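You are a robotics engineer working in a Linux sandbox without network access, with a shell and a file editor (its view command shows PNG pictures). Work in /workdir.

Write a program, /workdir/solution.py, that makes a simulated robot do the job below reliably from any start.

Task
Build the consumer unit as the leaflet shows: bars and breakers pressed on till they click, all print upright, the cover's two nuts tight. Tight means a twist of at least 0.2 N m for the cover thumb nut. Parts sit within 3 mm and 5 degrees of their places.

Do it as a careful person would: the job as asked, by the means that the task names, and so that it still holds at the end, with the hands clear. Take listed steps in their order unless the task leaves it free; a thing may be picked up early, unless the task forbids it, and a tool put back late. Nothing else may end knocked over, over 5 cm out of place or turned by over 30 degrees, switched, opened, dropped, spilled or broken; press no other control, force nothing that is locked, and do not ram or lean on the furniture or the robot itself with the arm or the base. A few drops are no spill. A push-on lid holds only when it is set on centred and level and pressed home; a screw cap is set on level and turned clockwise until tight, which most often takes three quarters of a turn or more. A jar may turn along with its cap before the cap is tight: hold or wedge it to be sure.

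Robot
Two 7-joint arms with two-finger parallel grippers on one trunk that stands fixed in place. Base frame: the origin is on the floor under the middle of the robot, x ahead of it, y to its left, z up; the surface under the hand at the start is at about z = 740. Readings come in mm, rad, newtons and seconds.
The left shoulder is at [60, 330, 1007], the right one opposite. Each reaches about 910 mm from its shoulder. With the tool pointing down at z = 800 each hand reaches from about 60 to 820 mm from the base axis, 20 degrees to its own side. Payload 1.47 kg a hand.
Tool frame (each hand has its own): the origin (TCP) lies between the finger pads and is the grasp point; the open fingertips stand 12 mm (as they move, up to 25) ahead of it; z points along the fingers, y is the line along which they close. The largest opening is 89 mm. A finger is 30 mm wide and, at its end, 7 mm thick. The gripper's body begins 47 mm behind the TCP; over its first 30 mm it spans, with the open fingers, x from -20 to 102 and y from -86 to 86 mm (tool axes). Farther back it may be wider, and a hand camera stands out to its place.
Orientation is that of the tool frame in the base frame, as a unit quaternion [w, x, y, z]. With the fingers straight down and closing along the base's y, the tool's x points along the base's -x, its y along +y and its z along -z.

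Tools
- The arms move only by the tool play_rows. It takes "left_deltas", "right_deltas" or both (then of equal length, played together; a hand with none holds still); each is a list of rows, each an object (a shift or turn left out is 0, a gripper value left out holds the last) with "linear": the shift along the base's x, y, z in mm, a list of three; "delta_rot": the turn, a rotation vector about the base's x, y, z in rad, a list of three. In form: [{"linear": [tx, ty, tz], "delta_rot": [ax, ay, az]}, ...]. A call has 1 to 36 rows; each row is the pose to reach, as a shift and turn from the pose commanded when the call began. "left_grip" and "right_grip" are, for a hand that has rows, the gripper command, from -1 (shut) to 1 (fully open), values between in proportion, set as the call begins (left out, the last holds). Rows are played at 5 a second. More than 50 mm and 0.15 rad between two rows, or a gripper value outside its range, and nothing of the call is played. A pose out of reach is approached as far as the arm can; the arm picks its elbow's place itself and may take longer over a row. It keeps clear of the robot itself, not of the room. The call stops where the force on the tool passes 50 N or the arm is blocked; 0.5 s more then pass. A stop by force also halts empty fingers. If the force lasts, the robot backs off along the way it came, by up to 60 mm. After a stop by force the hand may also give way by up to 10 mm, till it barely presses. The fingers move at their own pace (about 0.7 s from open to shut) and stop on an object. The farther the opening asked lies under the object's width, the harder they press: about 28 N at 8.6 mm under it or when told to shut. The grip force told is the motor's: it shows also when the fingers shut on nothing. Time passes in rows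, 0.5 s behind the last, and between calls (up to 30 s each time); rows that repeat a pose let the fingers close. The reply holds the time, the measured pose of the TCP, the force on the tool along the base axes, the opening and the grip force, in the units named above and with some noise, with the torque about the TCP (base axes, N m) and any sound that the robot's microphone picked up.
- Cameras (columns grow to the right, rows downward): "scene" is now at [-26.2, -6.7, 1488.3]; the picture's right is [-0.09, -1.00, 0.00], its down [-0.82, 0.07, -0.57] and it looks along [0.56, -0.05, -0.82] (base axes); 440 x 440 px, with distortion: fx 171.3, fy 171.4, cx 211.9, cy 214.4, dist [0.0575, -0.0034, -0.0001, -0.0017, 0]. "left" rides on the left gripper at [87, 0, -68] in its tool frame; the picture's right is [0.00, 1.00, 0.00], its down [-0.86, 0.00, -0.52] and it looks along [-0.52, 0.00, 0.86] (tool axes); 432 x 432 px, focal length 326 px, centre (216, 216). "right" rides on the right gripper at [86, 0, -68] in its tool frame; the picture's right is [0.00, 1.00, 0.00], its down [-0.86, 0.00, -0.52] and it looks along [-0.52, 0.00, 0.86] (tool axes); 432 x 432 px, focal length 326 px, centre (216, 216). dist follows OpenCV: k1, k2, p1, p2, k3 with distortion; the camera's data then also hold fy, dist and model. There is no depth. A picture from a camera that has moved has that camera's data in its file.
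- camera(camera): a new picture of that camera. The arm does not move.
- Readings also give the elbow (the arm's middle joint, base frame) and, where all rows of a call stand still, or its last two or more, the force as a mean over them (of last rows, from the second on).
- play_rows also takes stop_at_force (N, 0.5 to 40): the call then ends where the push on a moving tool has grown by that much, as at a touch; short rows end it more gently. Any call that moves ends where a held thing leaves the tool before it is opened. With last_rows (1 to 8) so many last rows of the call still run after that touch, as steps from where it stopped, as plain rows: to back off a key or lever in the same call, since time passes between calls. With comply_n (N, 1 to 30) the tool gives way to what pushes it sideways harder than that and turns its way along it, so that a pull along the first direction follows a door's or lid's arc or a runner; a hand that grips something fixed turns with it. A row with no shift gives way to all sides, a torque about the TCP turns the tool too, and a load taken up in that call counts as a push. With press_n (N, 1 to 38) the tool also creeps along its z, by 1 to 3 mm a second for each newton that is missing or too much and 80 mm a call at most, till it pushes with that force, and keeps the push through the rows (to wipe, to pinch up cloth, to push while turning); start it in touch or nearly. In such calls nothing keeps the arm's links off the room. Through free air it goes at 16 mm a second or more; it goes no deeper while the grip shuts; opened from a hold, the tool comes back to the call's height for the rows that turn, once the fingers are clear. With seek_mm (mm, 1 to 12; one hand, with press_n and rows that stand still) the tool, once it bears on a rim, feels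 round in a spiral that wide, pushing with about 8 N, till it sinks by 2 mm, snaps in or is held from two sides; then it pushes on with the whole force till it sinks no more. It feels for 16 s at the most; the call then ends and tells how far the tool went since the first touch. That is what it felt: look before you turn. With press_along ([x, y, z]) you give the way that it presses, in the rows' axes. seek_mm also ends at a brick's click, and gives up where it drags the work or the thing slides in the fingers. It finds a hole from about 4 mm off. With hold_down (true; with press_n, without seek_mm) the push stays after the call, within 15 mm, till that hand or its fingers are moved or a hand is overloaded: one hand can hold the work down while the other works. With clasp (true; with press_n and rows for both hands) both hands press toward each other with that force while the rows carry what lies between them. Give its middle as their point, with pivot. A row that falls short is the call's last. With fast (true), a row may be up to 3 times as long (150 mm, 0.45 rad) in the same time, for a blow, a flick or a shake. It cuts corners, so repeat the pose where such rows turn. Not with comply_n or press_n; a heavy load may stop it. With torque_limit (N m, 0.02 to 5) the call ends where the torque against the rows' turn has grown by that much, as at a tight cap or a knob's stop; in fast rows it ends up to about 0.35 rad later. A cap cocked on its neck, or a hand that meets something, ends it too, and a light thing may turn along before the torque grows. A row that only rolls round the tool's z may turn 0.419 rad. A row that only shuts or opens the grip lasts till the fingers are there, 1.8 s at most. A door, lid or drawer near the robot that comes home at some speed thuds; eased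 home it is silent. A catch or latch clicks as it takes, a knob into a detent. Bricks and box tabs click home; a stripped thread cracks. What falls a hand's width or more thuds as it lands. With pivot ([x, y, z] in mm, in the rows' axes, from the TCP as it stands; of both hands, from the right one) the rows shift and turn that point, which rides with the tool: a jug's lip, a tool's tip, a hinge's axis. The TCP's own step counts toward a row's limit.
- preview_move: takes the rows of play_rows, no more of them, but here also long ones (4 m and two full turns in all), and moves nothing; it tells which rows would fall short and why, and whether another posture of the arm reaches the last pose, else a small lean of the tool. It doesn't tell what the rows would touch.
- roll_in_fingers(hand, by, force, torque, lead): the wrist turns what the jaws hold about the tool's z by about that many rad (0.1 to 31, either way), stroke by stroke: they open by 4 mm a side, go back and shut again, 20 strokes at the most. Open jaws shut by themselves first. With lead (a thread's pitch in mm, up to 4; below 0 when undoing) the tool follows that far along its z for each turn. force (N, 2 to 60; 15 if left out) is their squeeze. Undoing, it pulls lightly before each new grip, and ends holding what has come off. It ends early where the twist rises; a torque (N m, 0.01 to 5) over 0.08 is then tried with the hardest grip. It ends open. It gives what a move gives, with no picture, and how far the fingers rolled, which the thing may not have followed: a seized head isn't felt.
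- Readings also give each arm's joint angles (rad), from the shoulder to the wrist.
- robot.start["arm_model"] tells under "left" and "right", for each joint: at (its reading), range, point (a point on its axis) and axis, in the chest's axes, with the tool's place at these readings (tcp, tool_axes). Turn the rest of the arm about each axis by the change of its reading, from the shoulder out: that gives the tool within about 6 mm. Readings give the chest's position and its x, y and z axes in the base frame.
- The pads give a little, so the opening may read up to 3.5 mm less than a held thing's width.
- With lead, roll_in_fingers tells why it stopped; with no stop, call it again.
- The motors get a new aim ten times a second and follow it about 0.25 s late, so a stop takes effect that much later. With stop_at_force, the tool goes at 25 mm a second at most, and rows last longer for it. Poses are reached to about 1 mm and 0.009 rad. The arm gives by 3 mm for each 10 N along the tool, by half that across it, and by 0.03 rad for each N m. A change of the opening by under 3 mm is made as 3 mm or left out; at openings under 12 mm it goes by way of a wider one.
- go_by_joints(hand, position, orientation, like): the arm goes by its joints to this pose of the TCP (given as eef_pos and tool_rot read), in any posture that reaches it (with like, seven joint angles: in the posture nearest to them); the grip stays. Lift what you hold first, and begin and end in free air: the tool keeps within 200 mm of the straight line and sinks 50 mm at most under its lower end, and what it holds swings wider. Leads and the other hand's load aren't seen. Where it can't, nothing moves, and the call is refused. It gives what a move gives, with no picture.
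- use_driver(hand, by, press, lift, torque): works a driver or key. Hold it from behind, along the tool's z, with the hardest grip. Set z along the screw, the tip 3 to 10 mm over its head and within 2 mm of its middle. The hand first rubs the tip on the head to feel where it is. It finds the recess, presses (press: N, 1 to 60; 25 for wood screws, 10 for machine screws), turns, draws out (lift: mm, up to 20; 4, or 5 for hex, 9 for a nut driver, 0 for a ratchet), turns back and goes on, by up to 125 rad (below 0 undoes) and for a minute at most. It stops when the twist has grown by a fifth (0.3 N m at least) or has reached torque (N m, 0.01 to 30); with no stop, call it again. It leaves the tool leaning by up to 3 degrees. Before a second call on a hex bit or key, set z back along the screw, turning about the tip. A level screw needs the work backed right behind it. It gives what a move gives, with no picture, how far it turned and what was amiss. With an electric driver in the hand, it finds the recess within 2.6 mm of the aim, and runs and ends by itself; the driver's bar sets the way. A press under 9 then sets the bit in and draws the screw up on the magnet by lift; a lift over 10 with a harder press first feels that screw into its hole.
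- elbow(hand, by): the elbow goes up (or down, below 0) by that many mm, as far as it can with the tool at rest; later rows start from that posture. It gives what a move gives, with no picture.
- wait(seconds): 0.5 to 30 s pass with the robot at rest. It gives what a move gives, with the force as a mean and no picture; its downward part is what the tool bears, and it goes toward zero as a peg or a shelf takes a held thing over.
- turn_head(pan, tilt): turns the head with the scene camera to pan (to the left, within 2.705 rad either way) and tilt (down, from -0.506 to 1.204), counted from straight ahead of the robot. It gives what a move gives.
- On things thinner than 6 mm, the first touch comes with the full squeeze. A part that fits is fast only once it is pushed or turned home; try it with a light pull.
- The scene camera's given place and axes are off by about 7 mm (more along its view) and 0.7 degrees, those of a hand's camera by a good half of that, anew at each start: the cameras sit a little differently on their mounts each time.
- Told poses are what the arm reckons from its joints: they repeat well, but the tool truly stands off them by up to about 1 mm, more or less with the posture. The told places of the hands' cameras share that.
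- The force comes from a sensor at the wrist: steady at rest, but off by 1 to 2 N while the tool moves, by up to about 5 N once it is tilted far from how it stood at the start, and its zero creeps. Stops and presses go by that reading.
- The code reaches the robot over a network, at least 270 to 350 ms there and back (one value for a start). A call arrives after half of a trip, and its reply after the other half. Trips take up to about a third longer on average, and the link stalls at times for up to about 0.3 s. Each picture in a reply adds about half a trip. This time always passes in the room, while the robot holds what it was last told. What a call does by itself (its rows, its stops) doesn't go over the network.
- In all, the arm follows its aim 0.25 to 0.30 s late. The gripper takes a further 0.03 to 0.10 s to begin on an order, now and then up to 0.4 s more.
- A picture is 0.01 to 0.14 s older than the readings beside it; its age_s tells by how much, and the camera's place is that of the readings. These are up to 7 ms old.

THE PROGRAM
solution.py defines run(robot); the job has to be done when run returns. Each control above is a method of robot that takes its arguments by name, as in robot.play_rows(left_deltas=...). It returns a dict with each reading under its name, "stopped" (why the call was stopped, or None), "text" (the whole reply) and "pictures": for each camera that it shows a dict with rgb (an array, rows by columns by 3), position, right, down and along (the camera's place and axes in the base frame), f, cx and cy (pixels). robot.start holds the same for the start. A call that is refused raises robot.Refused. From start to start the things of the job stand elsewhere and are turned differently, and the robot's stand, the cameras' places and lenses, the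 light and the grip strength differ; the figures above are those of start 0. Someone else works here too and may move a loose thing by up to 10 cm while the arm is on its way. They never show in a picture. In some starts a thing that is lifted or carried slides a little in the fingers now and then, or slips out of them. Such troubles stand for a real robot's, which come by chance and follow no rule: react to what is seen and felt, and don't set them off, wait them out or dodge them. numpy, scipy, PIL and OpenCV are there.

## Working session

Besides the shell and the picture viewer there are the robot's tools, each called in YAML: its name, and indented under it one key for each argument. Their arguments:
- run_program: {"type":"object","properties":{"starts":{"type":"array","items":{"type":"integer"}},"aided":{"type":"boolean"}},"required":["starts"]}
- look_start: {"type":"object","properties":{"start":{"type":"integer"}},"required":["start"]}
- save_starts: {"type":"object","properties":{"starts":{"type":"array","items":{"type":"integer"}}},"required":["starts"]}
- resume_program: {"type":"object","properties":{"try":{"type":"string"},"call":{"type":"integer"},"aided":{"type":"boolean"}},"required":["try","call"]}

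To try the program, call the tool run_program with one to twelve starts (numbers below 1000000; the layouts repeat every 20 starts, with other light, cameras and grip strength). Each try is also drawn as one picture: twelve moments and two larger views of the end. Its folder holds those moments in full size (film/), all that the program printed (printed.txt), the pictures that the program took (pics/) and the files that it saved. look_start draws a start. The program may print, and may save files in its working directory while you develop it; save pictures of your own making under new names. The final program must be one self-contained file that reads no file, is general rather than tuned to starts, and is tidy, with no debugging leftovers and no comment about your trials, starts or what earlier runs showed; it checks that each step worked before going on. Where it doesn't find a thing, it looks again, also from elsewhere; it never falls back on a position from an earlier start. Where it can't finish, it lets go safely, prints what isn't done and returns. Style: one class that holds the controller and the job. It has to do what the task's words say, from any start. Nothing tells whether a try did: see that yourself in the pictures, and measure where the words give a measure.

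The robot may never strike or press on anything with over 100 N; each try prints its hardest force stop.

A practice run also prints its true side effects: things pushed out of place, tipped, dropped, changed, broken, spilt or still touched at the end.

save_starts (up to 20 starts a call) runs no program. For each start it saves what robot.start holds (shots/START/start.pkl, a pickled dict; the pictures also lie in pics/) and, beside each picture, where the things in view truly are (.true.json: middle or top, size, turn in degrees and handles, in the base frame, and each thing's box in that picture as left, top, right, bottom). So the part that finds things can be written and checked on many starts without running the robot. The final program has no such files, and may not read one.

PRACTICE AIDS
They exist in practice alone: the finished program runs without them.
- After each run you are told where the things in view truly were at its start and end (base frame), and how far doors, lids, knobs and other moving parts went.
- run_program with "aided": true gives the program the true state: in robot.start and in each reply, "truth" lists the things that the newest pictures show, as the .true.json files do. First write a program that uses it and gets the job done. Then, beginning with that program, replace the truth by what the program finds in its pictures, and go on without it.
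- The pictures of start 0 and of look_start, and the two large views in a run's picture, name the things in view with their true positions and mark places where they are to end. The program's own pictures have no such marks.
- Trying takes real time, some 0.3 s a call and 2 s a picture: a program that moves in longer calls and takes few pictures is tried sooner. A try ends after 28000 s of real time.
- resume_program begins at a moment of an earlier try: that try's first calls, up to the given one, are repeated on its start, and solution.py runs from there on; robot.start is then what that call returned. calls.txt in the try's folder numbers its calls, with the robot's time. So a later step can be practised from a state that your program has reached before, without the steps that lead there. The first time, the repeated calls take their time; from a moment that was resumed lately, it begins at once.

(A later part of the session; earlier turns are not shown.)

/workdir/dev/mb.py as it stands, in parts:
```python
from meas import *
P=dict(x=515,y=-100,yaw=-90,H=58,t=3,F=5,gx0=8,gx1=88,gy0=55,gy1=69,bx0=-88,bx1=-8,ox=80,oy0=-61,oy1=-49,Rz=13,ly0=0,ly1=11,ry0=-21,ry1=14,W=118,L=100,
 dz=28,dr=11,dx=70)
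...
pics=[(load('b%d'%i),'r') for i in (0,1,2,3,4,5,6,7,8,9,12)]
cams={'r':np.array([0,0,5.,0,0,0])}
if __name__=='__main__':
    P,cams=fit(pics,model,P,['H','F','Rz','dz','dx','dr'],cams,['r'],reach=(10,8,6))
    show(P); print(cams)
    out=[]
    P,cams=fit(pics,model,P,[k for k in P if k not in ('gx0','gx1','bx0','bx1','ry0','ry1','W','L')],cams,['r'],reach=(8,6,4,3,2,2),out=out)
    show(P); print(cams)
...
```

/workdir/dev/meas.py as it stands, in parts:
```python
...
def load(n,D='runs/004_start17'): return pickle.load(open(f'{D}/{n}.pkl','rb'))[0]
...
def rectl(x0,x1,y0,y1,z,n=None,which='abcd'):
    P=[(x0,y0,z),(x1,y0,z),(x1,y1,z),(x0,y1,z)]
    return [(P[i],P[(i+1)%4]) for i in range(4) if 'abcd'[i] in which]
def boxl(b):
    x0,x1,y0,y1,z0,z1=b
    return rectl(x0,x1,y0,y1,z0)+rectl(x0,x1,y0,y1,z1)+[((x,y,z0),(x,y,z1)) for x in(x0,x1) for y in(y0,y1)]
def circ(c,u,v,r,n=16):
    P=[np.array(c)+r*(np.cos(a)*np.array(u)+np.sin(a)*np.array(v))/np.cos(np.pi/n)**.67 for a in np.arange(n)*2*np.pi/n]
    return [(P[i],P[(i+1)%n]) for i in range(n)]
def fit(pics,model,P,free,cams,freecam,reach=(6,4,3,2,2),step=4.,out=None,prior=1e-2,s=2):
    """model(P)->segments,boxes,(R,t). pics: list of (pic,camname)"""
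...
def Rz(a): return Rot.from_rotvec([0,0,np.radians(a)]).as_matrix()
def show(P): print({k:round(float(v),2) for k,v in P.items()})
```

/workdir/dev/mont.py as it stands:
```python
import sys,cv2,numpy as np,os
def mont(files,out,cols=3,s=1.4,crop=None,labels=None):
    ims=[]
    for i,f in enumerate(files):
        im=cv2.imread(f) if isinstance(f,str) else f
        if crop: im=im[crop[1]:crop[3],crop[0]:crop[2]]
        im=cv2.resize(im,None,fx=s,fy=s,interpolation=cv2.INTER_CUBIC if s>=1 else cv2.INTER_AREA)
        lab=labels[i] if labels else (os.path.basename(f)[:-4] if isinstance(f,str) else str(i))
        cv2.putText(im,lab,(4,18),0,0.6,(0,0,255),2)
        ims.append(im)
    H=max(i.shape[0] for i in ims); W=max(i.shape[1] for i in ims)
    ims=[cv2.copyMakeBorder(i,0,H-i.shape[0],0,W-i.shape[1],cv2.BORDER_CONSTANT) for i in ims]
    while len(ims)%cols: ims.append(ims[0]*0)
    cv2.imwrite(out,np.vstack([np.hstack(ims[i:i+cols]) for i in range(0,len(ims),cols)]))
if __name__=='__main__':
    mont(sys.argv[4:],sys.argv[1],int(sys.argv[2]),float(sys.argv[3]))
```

```bash
cd /workdir; sed -i 's/H=58,t=3,F=5,gx0=8,gx1=88,gy0=55,gy1=69,bx0=-88,bx1=-8,ox=80,oy0=-61,oy1=-49,Rz=13,ly0=0,ly1=11,ry0=-21,ry1=14/H=54,t=3,F=4,gx0=10,gx1=90,gy0=53,gy1=67,bx0=-90,bx1=-10,ox=80,oy0=-59.5,oy1=-47.5,Rz=12.8,ly0=-4.7,ly1=6,ry0=-23.5,ry1=11.5/; s/np.array(\[0,0,5.,0,0,0\])/np.array([-1,-.1,10.2,.34,-.17,-.31])/; s/reach=(10,8,6)/reach=(3,3)/; s/reach=(8,6,4,3,2,2)/reach=(2,2,1.5,1.5)/' dev/mb.py; sed -i 's/    if out:/    if out is not None:/' dev/meas.py; python3 dev/mb.py
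```

```text
n 4121 mad 0.5541482524066915
{'x': 515.0, 'y': -100.0, 'yaw': -90.0, 'H': 55.07, 't': 3.0, 'F': 3.38, 'gx0': 10.0, 'gx1': 90.0, 'gy0': 53.0, 'gy1': 67.0, 'bx0': -90.0, 'bx1': -10.0, 'ox': 80.0, 'oy0': -59.5, 'oy1': -47.5, 'Rz': 12.61, 'ly0': -4.7, 'ly1': 6.0, 'ry0': -23.5, 'ry1': 11.5, 'W': 118.0, 'L': 100.0, 'dz': 30.7, 'dr': 11.7, 'dx': 69.59, 'l0a': -80.0, 'l0b': -64.0, 'l1a': -62.0, 'l1b': -46.0, 'l2a': -44.0, 'l2b': -28.0, 'l3a': -26.0, 'l3b': -10.0, 'l4a': -8.0, 'l4b': 8.0, 'l5a': 10.0, 'l5b': 44.0, 'l6a': 46.0, 'l6b': 80.0}
{'r': array([-0.31236107,  2.17746503,  9.75317227,  0.68811626, -0.34668599,
       -0.31679473])}
n 4266 mad 0.13299731728709166
{'x': 515.53, 'y': -100.24, 'yaw': -89.93, 'H': 53.64, 't': 2.92, 'F': 3.23, 'gx0': 10.0, 'gx1': 90.0, 'gy0': 50.92, 'gy1': 64.91, 'bx0': -90.0, 'bx1': -10.0, 'ox': 80.94, 'oy0': -61.57, 'oy1': -49.57, 'Rz': 12.81, 'ly0': -6.9, 'ly1': 3.86, 'ry0': -23.5, 'ry1': 11.5, 'W': 118.0, 'L': 100.0, 'dz': 28.09, 'dr': 11.94, 'dx': 70.03, 'l0a': -80.09, 'l0b': -64.23, 'l1a': -62.02, 'l1b': -46.07, 'l2a': -43.88, 'l2b': -28.12, 'l3a': -25.82, 'l3b': -10.25, 'l4a': -7.77, 'l4b': 7.85, 'l5a': 10.09, 'l5b': 44.02, 'l6a': 46.49, 'l6b': 81.24}
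{'r': array([-1.02896452, -0.07518048, 10.30994846,  0.36824241, -0.15382438,
       -0.35239839])}
```

View /workdir/v/a.png

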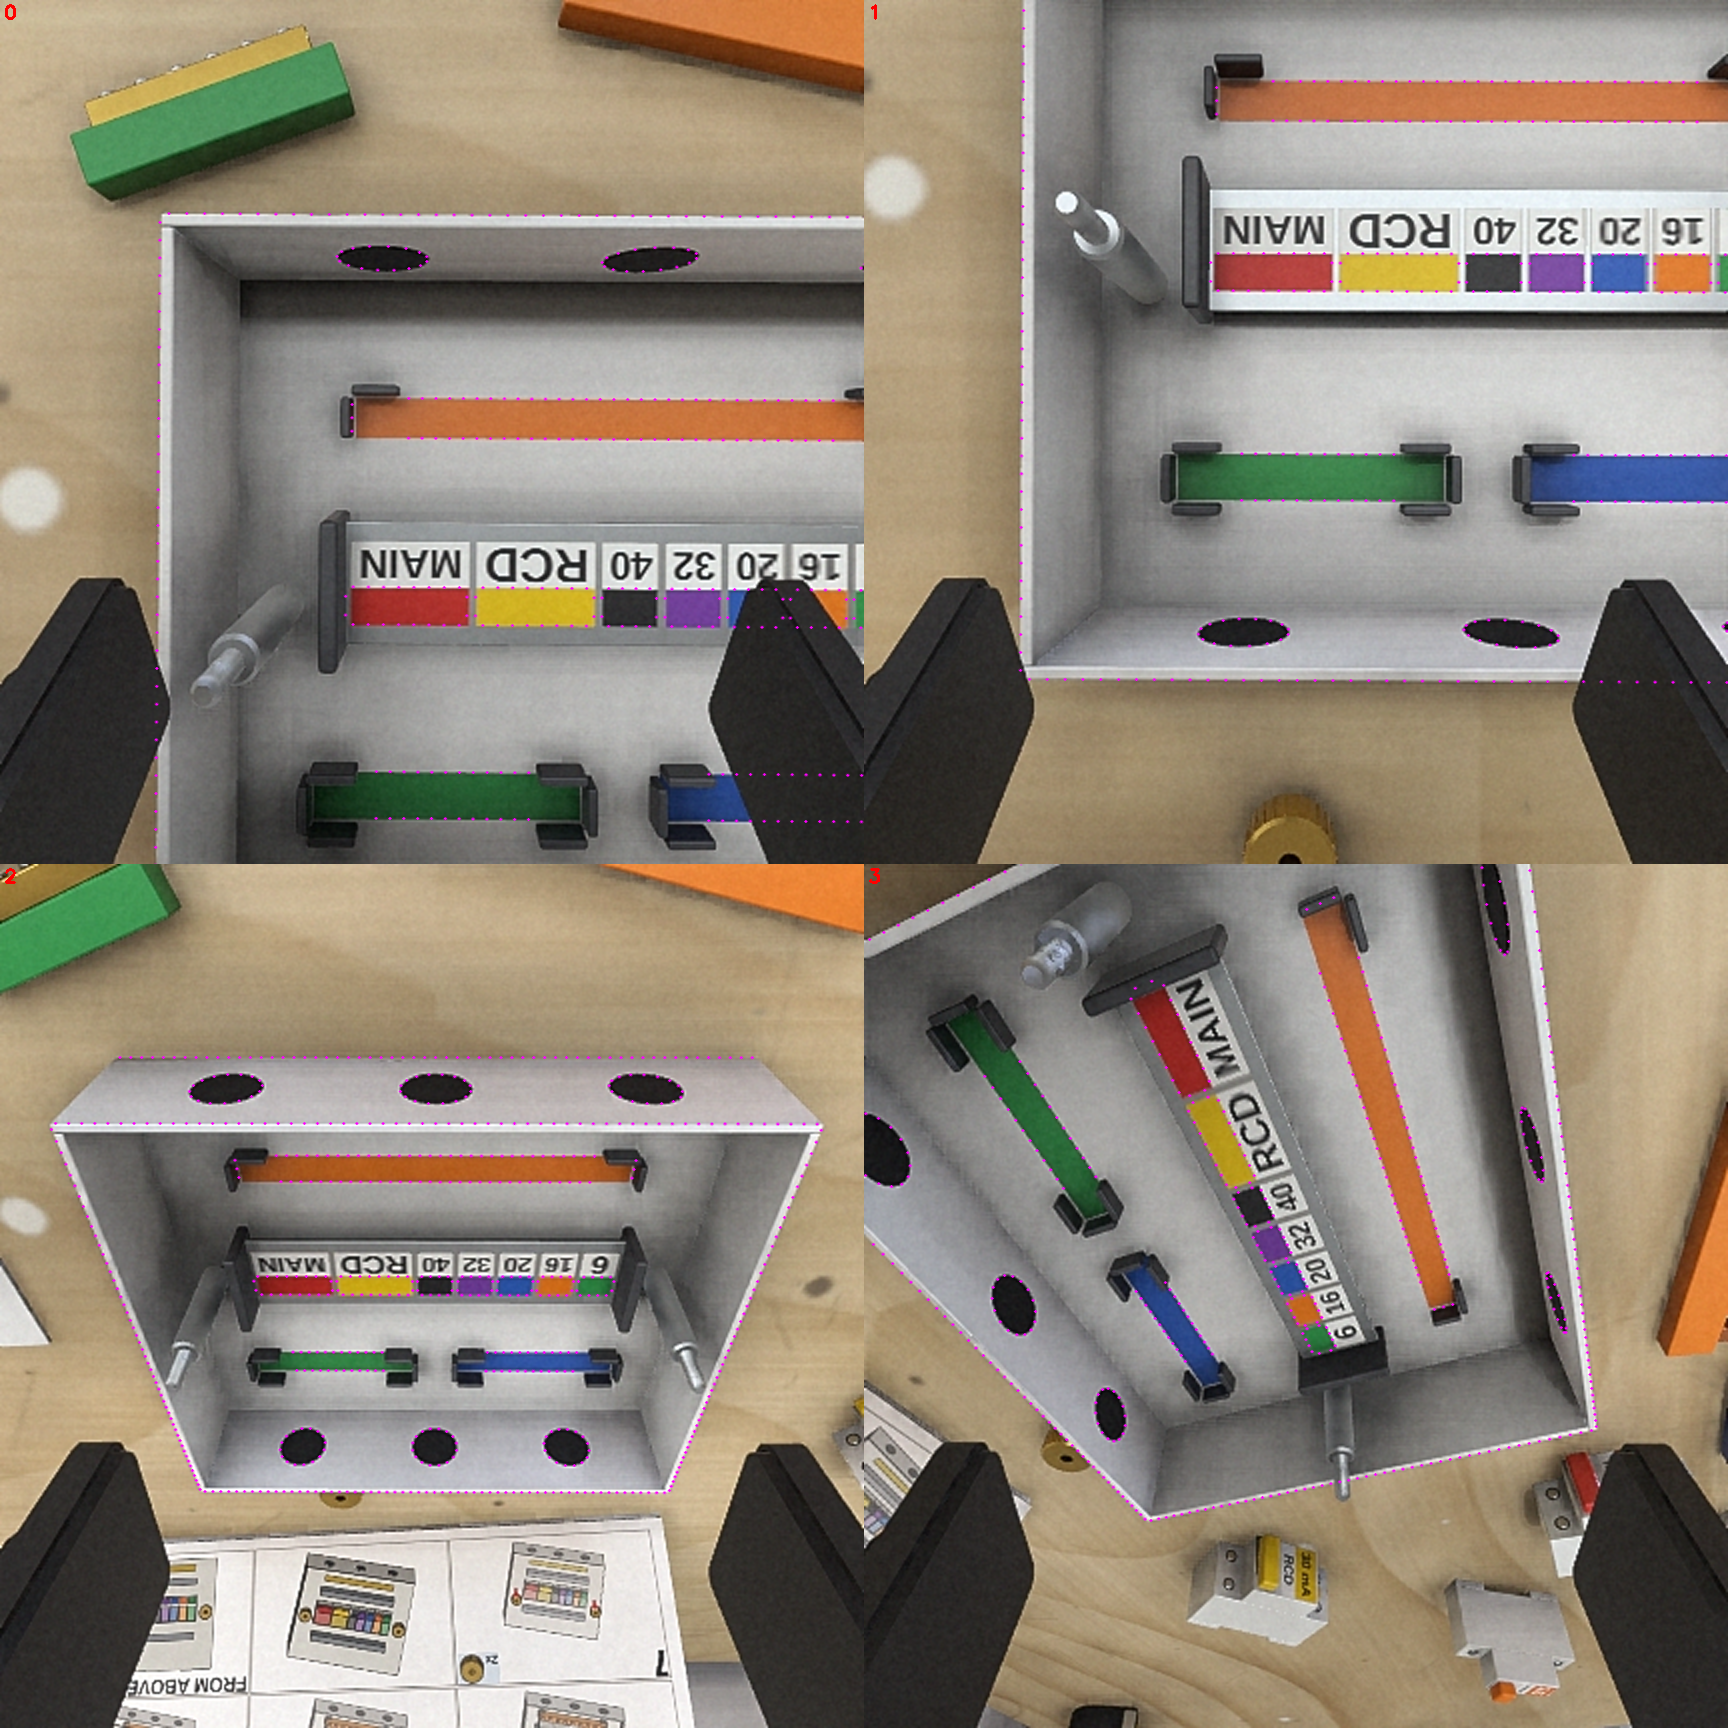

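```bash
cd /workdir; cat > dev/mb2.py <<'EOF'
from meas import *
import mb
P0,cams=pickle.load(open('dev/mb.pkl','rb'))
T=(Rz(P0['yaw']),np.array([P0['x'],P0['y'],740]))
P=dict(ch=13,gc=50,e0=40.7,e1=43.7,ew=7,s0=7.7,s1=10.7,sa=25,sb=40,oe0=80.7,oe1=83.7,oew=6,os0=6.7,os1=9.7,osa=66,osb=80,
  ex0=82,ex1=86,ey=20,ez=30,eyc=-8,sx=103,sy=-8,sz=73,sr=3,cr=6,cz=54,rw=17.5,ryc=-8)
def model(P):
    globals().update(P); B=[]
    for c in (-gc,gc):
        for s in (-1,1):
            B.append((*sorted((c+s*e0,c+s*e1)),58-ew,58+ew,3,ch))
            for t in (-1,1): B.append((*sorted((c+s*sa,c+s*sb)),*sorted((58+t*s0,58+t*s1)),3,ch))
    for s in (-1,1):
        B.append((*sorted((s*oe0,s*oe1)),-55.5-oew,-55.5+oew,3,ch))
        B.append((*sorted((s*osa,s*osb)),-55.5-os1,-55.5-os0,3,ch))
        B.append((*sorted((s*ex0,s*ex1)),eyc-ey,eyc+ey,3,ez))
    S=[l for b in B for l in boxl(b)]
    S+=rectl(-80,80,ryc-rw,ryc+rw,12.5,which='ac')
    for s in (-1,1):
        S+=circ((s*sx,sy,sz),(1,0,0),(0,1,0),sr,8)+circ((s*sx,sy,cz),(1,0,0),(0,1,0),cr,12)
    return S,B+mb.model(P0)[1],T
out=[]
P,cams=fit(mb.pics,model,P,list(P),cams,[],reach=(3,3,2,2,1.5,1.5),step=2,out=out,s=3)
show(P)
mont([out[1][700:1296,300:1000],out[4][100:700,100:800],out[4][600:1196,300:1000],out[9][0:600,50:750]],'v/a.png',2,1)
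EOF
python3 dev/mb2.py
cat > dev/mm.py <<'EOF'
from meas import *
P0,cams=pickle.load(open('dev/mb.pkl','rb'))
cams['l']=np.zeros(6)
# module lying; local x width, y length (toggle at -y), z up
def modmodel(P):
    globals().update(P); h=w/2
    B=[(-h,h,-L,L,fz,sh),(-h,h,-L,-g,0,fz),(-h,h,g,L,0,fz),(-h,h,-n,n,sh,top),(-h+tw,h-tw,t0,t1,top,tz)]
    prof=[(-L,0),(-g,0),(-g,fz),(g,fz),(g,0),(L,0),(L,sh),(n,sh),(n,top),(-n,top),(-n,sh),(-L,sh)]
    S=[((x,*prof[i-1]),(x,*prof[i])) for x in(-h,h) for i in range(12)]+[((-h,*p),(h,*p)) for p in prof]+boxl(B[4])
    R=Rz(yaw)@Rot.from_rotvec([0,np.pi/2*side,0]).as_matrix()
    return S,B,(R,np.array([x,y,740+(h if side else 0)+dz])-(R@[0,0,35] if side else 0))
if __name__=='__main__':
    D=dict(L=40,g=18,fz=5,sh=44,n=22.5,top=62,t0=-21,t1=-10,tz=70,tw=2.5,dz=0)
    out=[]
    P=dict(D,w=36,x=401,y=145,yaw=-89,side=1)
    pics=[(load('r0%d'%i),'r') for i in range(3)]+[(load('m0%d'%i),'l') for i in range(3)]
    P,cams=fit(pics[:3],modmodel,P,['x','y','yaw'],cams,[],reach=(4,3)); show(P)
    P,cams=fit(pics[3:],modmodel,P,[],cams,['l'],reach=(10,8,6,4,3),prior=.3); print(cams)
    P,cams=fit(pics,modmodel,P,['x','y','yaw','w']+list(D)[:-1],cams,['l'],reach=(3,2,2,1.5),step=2,out=out); show(P); print(cams)
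    P=dict(D,w=18,x=268,y=100,yaw=160+26,side=1)
    pics=[(load('r0%d'%i),'r') for i in range(3)]+[(load('m2%d'%i),'l') for i in range(3)]
    P,cams=fit(pics,modmodel,P,['x','y','yaw'],cams,[],reach=(10,8,4,3)); show(P)
    P,cams=fit(pics,modmodel,P,['x','y','yaw','w']+list(D)[:-1],cams,['l'],reach=(3,2,2,1.5),step=2,out=out); show(P); print(cams)
    P=dict(D,w=18,x=480,y=267,yaw=52,side=0)
    pics=[(load('m5%d'%i),'l') for i in range(3)]
    P,cams=fit(pics,modmodel,P,['x','y','yaw'],cams,[],reach=(10,8,4,3)); show(P)
    P,cams=fit(pics,modmodel,P,['x','y','yaw','w']+list(D)[:-1],cams,[],reach=(3,2,2,1.5),step=2,out=out); show(P); print(cams)
    mont([out[i] for i in (2,3,6,7,12,13)],'v/b.png',3,.7)
    pickle.dump(cams,open('dev/cams17.pkl','wb'))
EOF
python3 dev/mm.py
```

```text
n 6372 mad 0.30527901122534634
{'ch': 11.53, 'gc': 52.06, 'e0': 43.33, 'e1': 43.33, 'ew': 6.75, 's0': 7.79, 's1': 10.32, 'sa': 26.84, 'sb': 40.23, 'oe0': 80.95, 'oe1': 83.31, 'oew': 5.89, 'os0': 6.71, 'os1': 9.52, 'osa': 66.88, 'osb': 80.09, 'ex0': 81.84, 'ex1': 86.4, 'ey': 19.43, 'ez': 29.3, 'eyc': -7.87, 'sx': 103.02, 'sy': -8.01, 'sz': 72.04, 'sr': 3.8, 'cr': 5.49, 'cz': 54.18, 'rw': 17.52, 'ryc': -8.02}
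n 337 mad 0.6056560427648465
{'L': 40.0, 'g': 18.0, 'fz': 5.0, 'sh': 44.0, 'n': 22.5, 'top': 62.0, 't0': -21.0, 't1': -10.0, 'tz': 70.0, 'tw': 2.5, 'dz': 0.0, 'w': 36.0, 'x': 401.72, 'y': 145.29, 'yaw': -90.1, 'side': 1.0}
n 386 mad 0.6097688705250015
{'r': array([-1.02896452, -0.07518048, 10.30994846,  0.36824241, -0.15382438,
       -0.35239839]), 'l': array([-6.90524812,  0.24481571, -1.64205818, -1.0041466 ,  3.35134196,
        0.56191154])}
n 1442 mad 0.32561798774893014
{'L': 38.96, 'g': 17.9, 'fz': 4.87, 'sh': 42.95, 'n': 21.65, 'top': 61.32, 't0': -20.18, 't1': -12.1, 'tz': 71.02, 'tw': 0.41, 'dz': 0.0, 'w': 34.52, 'x': 400.83, 'y': 144.78, 'yaw': -89.94, 'side': 1.0}
{'r': array([-1.02896452, -0.07518048, 10.30994846,  0.36824241, -0.15382438,
       -0.35239839]), 'l': array([-2.12056728,  0.11401606,  3.53093106, -0.53909485,  0.72987477,
        0.06013976])}
n 652 mad 0.8437585422211626
{'L': 40.0, 'g': 18.0, 'fz': 5.0, 'sh': 44.0, 'n': 22.5, 'top': 62.0, 't0': -21.0, 't1': -10.0, 'tz': 70.0, 'tw': 2.5, 'dz': 0.0, 'w': 18.0, 'x': 268.73, 'y': 99.41, 'yaw': 184.54, 'side': 1.0}
n 1436 mad 0.29938780344349636
{'L': 39.96, 'g': 18.57, 'fz': 4.99, 'sh': 43.94, 'n': 22.42, 'top': 62.12, 't0': -20.77, 't1': -9.46, 'tz': 68.28, 'tw': 1.18, 'dz': 0.0, 'w': 16.85, 'x': 268.69, 'y': 99.63, 'yaw': 184.33, 'side': 1.0}
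{'r': array([-1.02896452, -0.07518048, 10.30994846,  0.36824241, -0.15382438,
       -0.35239839]), 'l': array([-2.20761037,  2.7541896 , -1.78231731,  0.60563612,  0.64820977,
        0.8486976 ])}
n 355 mad 0.5669204315469043
{'L': 40.0, 'g': 18.0, 'fz': 5.0, 'sh': 44.0, 'n': 22.5, 'top': 62.0, 't0': -21.0, 't1': -10.0, 'tz': 70.0, 'tw': 2.5, 'dz': 0.0, 'w': 18.0, 'x': 479.28, 'y': 267.02, 'yaw': 52.59, 'side': 0.0}
n 747 mad 0.3795086497911413
{'L': 40.11, 'g': 18.74, 'fz': 4.12, 'sh': 43.76, 'n': 22.17, 'top': 61.64, 't0': -20.26, 't1': -10.15, 'tz': 69.24, 'tw': 2.11, 'dz': 0.0, 'w': 17.16, 'x': 479.37, 'y': 266.99, 'yaw': 52.49, 'side': 0.0}
{'r': array([-1.02896452, -0.07518048, 10.30994846,  0.36824241, -0.15382438,
       -0.35239839]), 'l': array([-2.20761037,  2.7541896 , -1.78231731,  0.60563612,  0.64820977,
        0.8486976 ])}
```

View /workdir/v/a.png

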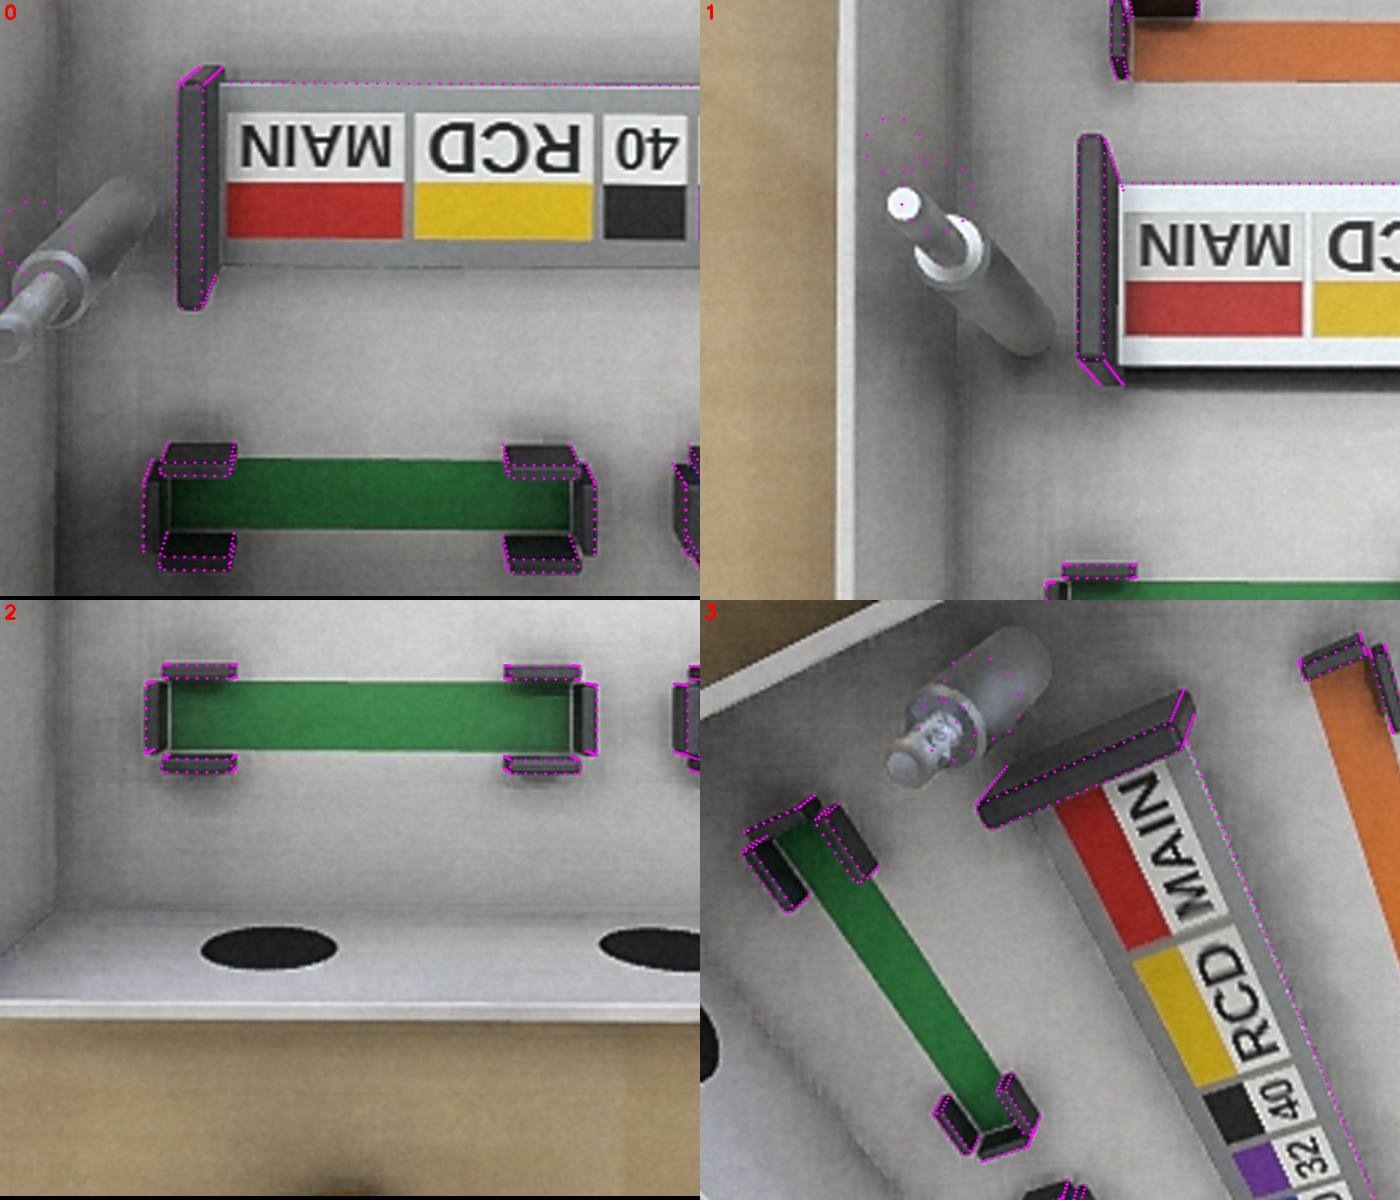

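View /workdir/v/b.png

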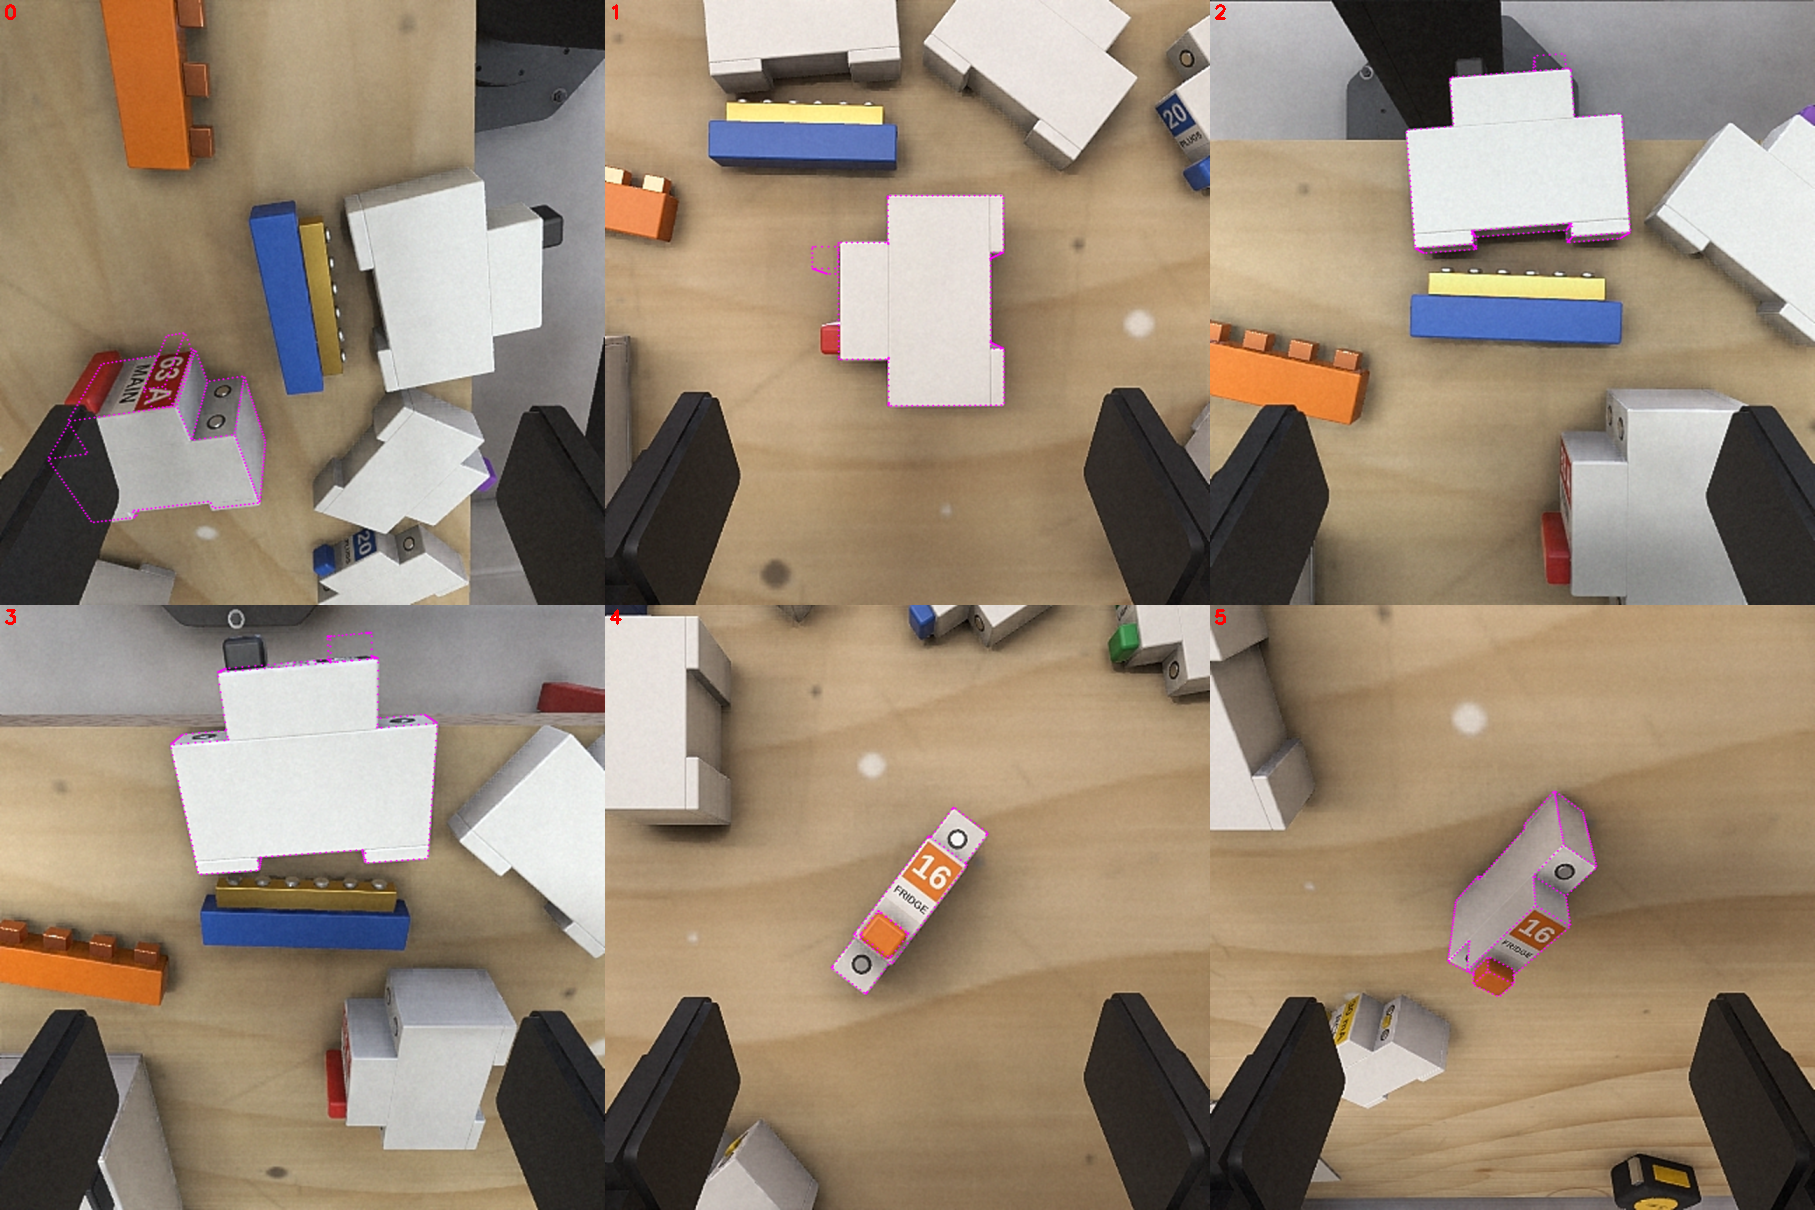

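```bash
cd /workdir; cat > dev/mc.py <<'EOF'
from meas import *
import mb
P0,cams=pickle.load(open('dev/mb.pkl','rb'))
T=(Rz(P0['yaw']),np.array([P0['x'],P0['y'],740]))
P=dict(sx=102,sy=0,sz=73,sr=3,cr=6,cz=54)
def model(P):
    globals().update(P); S=[]
    for s in (-1,1):
        S+=circ((s*sx,sy,sz),(1,0,0),(0,1,0),sr,8)+circ((s*sx,sy,cz),(1,0,0),(0,1,0),cr,12)
    return S,mb.model(P0)[1],T
out=[]
P,cams=fit(mb.pics[:7],model,P,list(P),cams,[],reach=(4,3,2,2,1.5,1.5),step=2,out=out,s=2); show(P)
o=[out[4],out[3]]
P=dict(x=469,y=-420,yaw=94,W=118,L=100,t=3,wx=82,wy0=-31.5,wy1=15.5,hx=102,hy=0,hr=4,rx=80,a0=32,a1=44,b0=-64,b1=-52,rz=21,lx=75,l0=-88,l1=-74)
def model(P):
    globals().update(P)
    B=[(-W,W,-L,wy0,0,t),(-W,W,wy1,L,0,t),(-W,-wx,-L,L,0,t),(wx,W,-L,L,0,t),(-rx,rx,a0,a1,t,rz),(-rx,rx,b0,b1,t,rz)]
    S=rectl(-W,W,-L,L,t)+rectl(-wx,wx,wy0,wy1,t)+boxl(B[4])+boxl(B[5])+rectl(-lx,lx,l0,l1,t+.1)
    for s in (-1,1): S+=circ((s*hx,hy,t),(1,0,0),(0,1,0),hr,8)
    return S,B,(Rz(yaw),np.array([x,y,740]))
pics=[(load('c%d'%i),'r') for i in range(3)]
out=[]
P,cams=fit(pics,model,P,['x','y','yaw'],cams,[],reach=(4,3,2),step=3)
P,cams=fit(pics,model,P,[k for k in P if k not in 'WLt'],cams,[],reach=(5,4,3,2,2,1.5,1.5),step=3,out=out,s=2); show(P)
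o+=out[:2]
P=dict(x=327,y=100,yaw=-92,h=16,bx=35,bw=5,bh=25,side=1,w=7,L=40)
def model(P):
    globals().update(P)
    B=[(-L,L,-w,w,0,h),(-bx,bx,-bw,bw,h,bh)]
    R=Rz(yaw)@Rot.from_rotvec([np.pi/2*side,0,0]).as_matrix()
    return boxl(B[0])+boxl(B[1]),B,(R,np.array([x,y,747])-R@[0,0,13.5])
pics=[(load('r0%d'%i),'r') for i in range(3)]
out=[]
P,cams=fit(pics,model,P,['x','y','yaw'],cams,[],reach=(4,3,2),step=3)
P,cams=fit(pics,model,P,['x','y','yaw','h','bx','bw','bh'],cams,[],reach=(4,3,2,2,1.5,1.5),step=3,out=out,s=2); show(P)
o+=out[2:]
P=dict(x=343,y=-38,yaw=-102,h=20,tw=4.5,ty=3,th=27,side=1,w=6,L=80,pitch=18)
def model(P):
    globals().update(P)
    B=[(-L,L,-w,w,0,h)]+[(i*pitch-tw,i*pitch+tw,-ty,ty,h,th) for i in range(-4,5)]
    R=Rz(yaw)@Rot.from_rotvec([np.pi/2*side,0,0]).as_matrix()
    return [l for b in B for l in boxl(b)],B,(R,np.array([x,y,746])-R@[0,0,13.5])
pics=[(load('r1%d'%i),'r') for i in range(3)]
out=[]
P,cams=fit(pics,model,P,['x','y','yaw'],cams,[],reach=(4,3,2),step=3)
P,cams=fit(pics,model,P,['x','y','yaw','h','tw','ty','th','pitch'],cams,[],reach=(4,3,2,2,1.5,1.5),step=3,out=out,s=2); show(P)
o+=out[2:]
mont(o,'v/a.png',3,.7)
EOF
python3 dev/mc.py
```

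```text
n 148 mad 0.18182013214406584
{'sx': 101.11, 'sy': 0.01, 'sz': 73.29, 'sr': 2.03, 'cr': 5.11, 'cz': 54.53}
n 2309 mad 0.40554802853089406
n 2559 mad 0.22730654205070955
{'x': 469.03, 'y': -420.82, 'yaw': 93.59, 'W': 118.0, 'L': 100.0, 't': 3.0, 'wx': 82.07, 'wy0': -31.34, 'wy1': 15.78, 'hx': 101.0, 'hy': 0.21, 'hr': 4.11, 'rx': 79.55, 'a0': 31.09, 'a1': 46.69, 'b0': -64.52, 'b1': -53.41, 'rz': 19.11, 'lx': 74.95, 'l0': -89.13, 'l1': -77.43}
n 488 mad 0.4210619883371153
n 506 mad 0.31372167598621037
{'x': 327.01, 'y': 99.98, 'yaw': -91.89, 'h': 15.92, 'bx': 33.9, 'bw': 3.58, 'bh': 24.29, 'side': 1.0, 'w': 7.0, 'L': 40.0}
n 847 mad 0.46993461214682947
n 866 mad 0.24516417976120608
{'x': 343.5, 'y': -38.68, 'yaw': -101.97, 'h': 19.56, 'tw': 4.3, 'ty': 2.76, 'th': 26.44, 'side': 1.0, 'w': 6.0, 'L': 80.0, 'pitch': 18.04}
```

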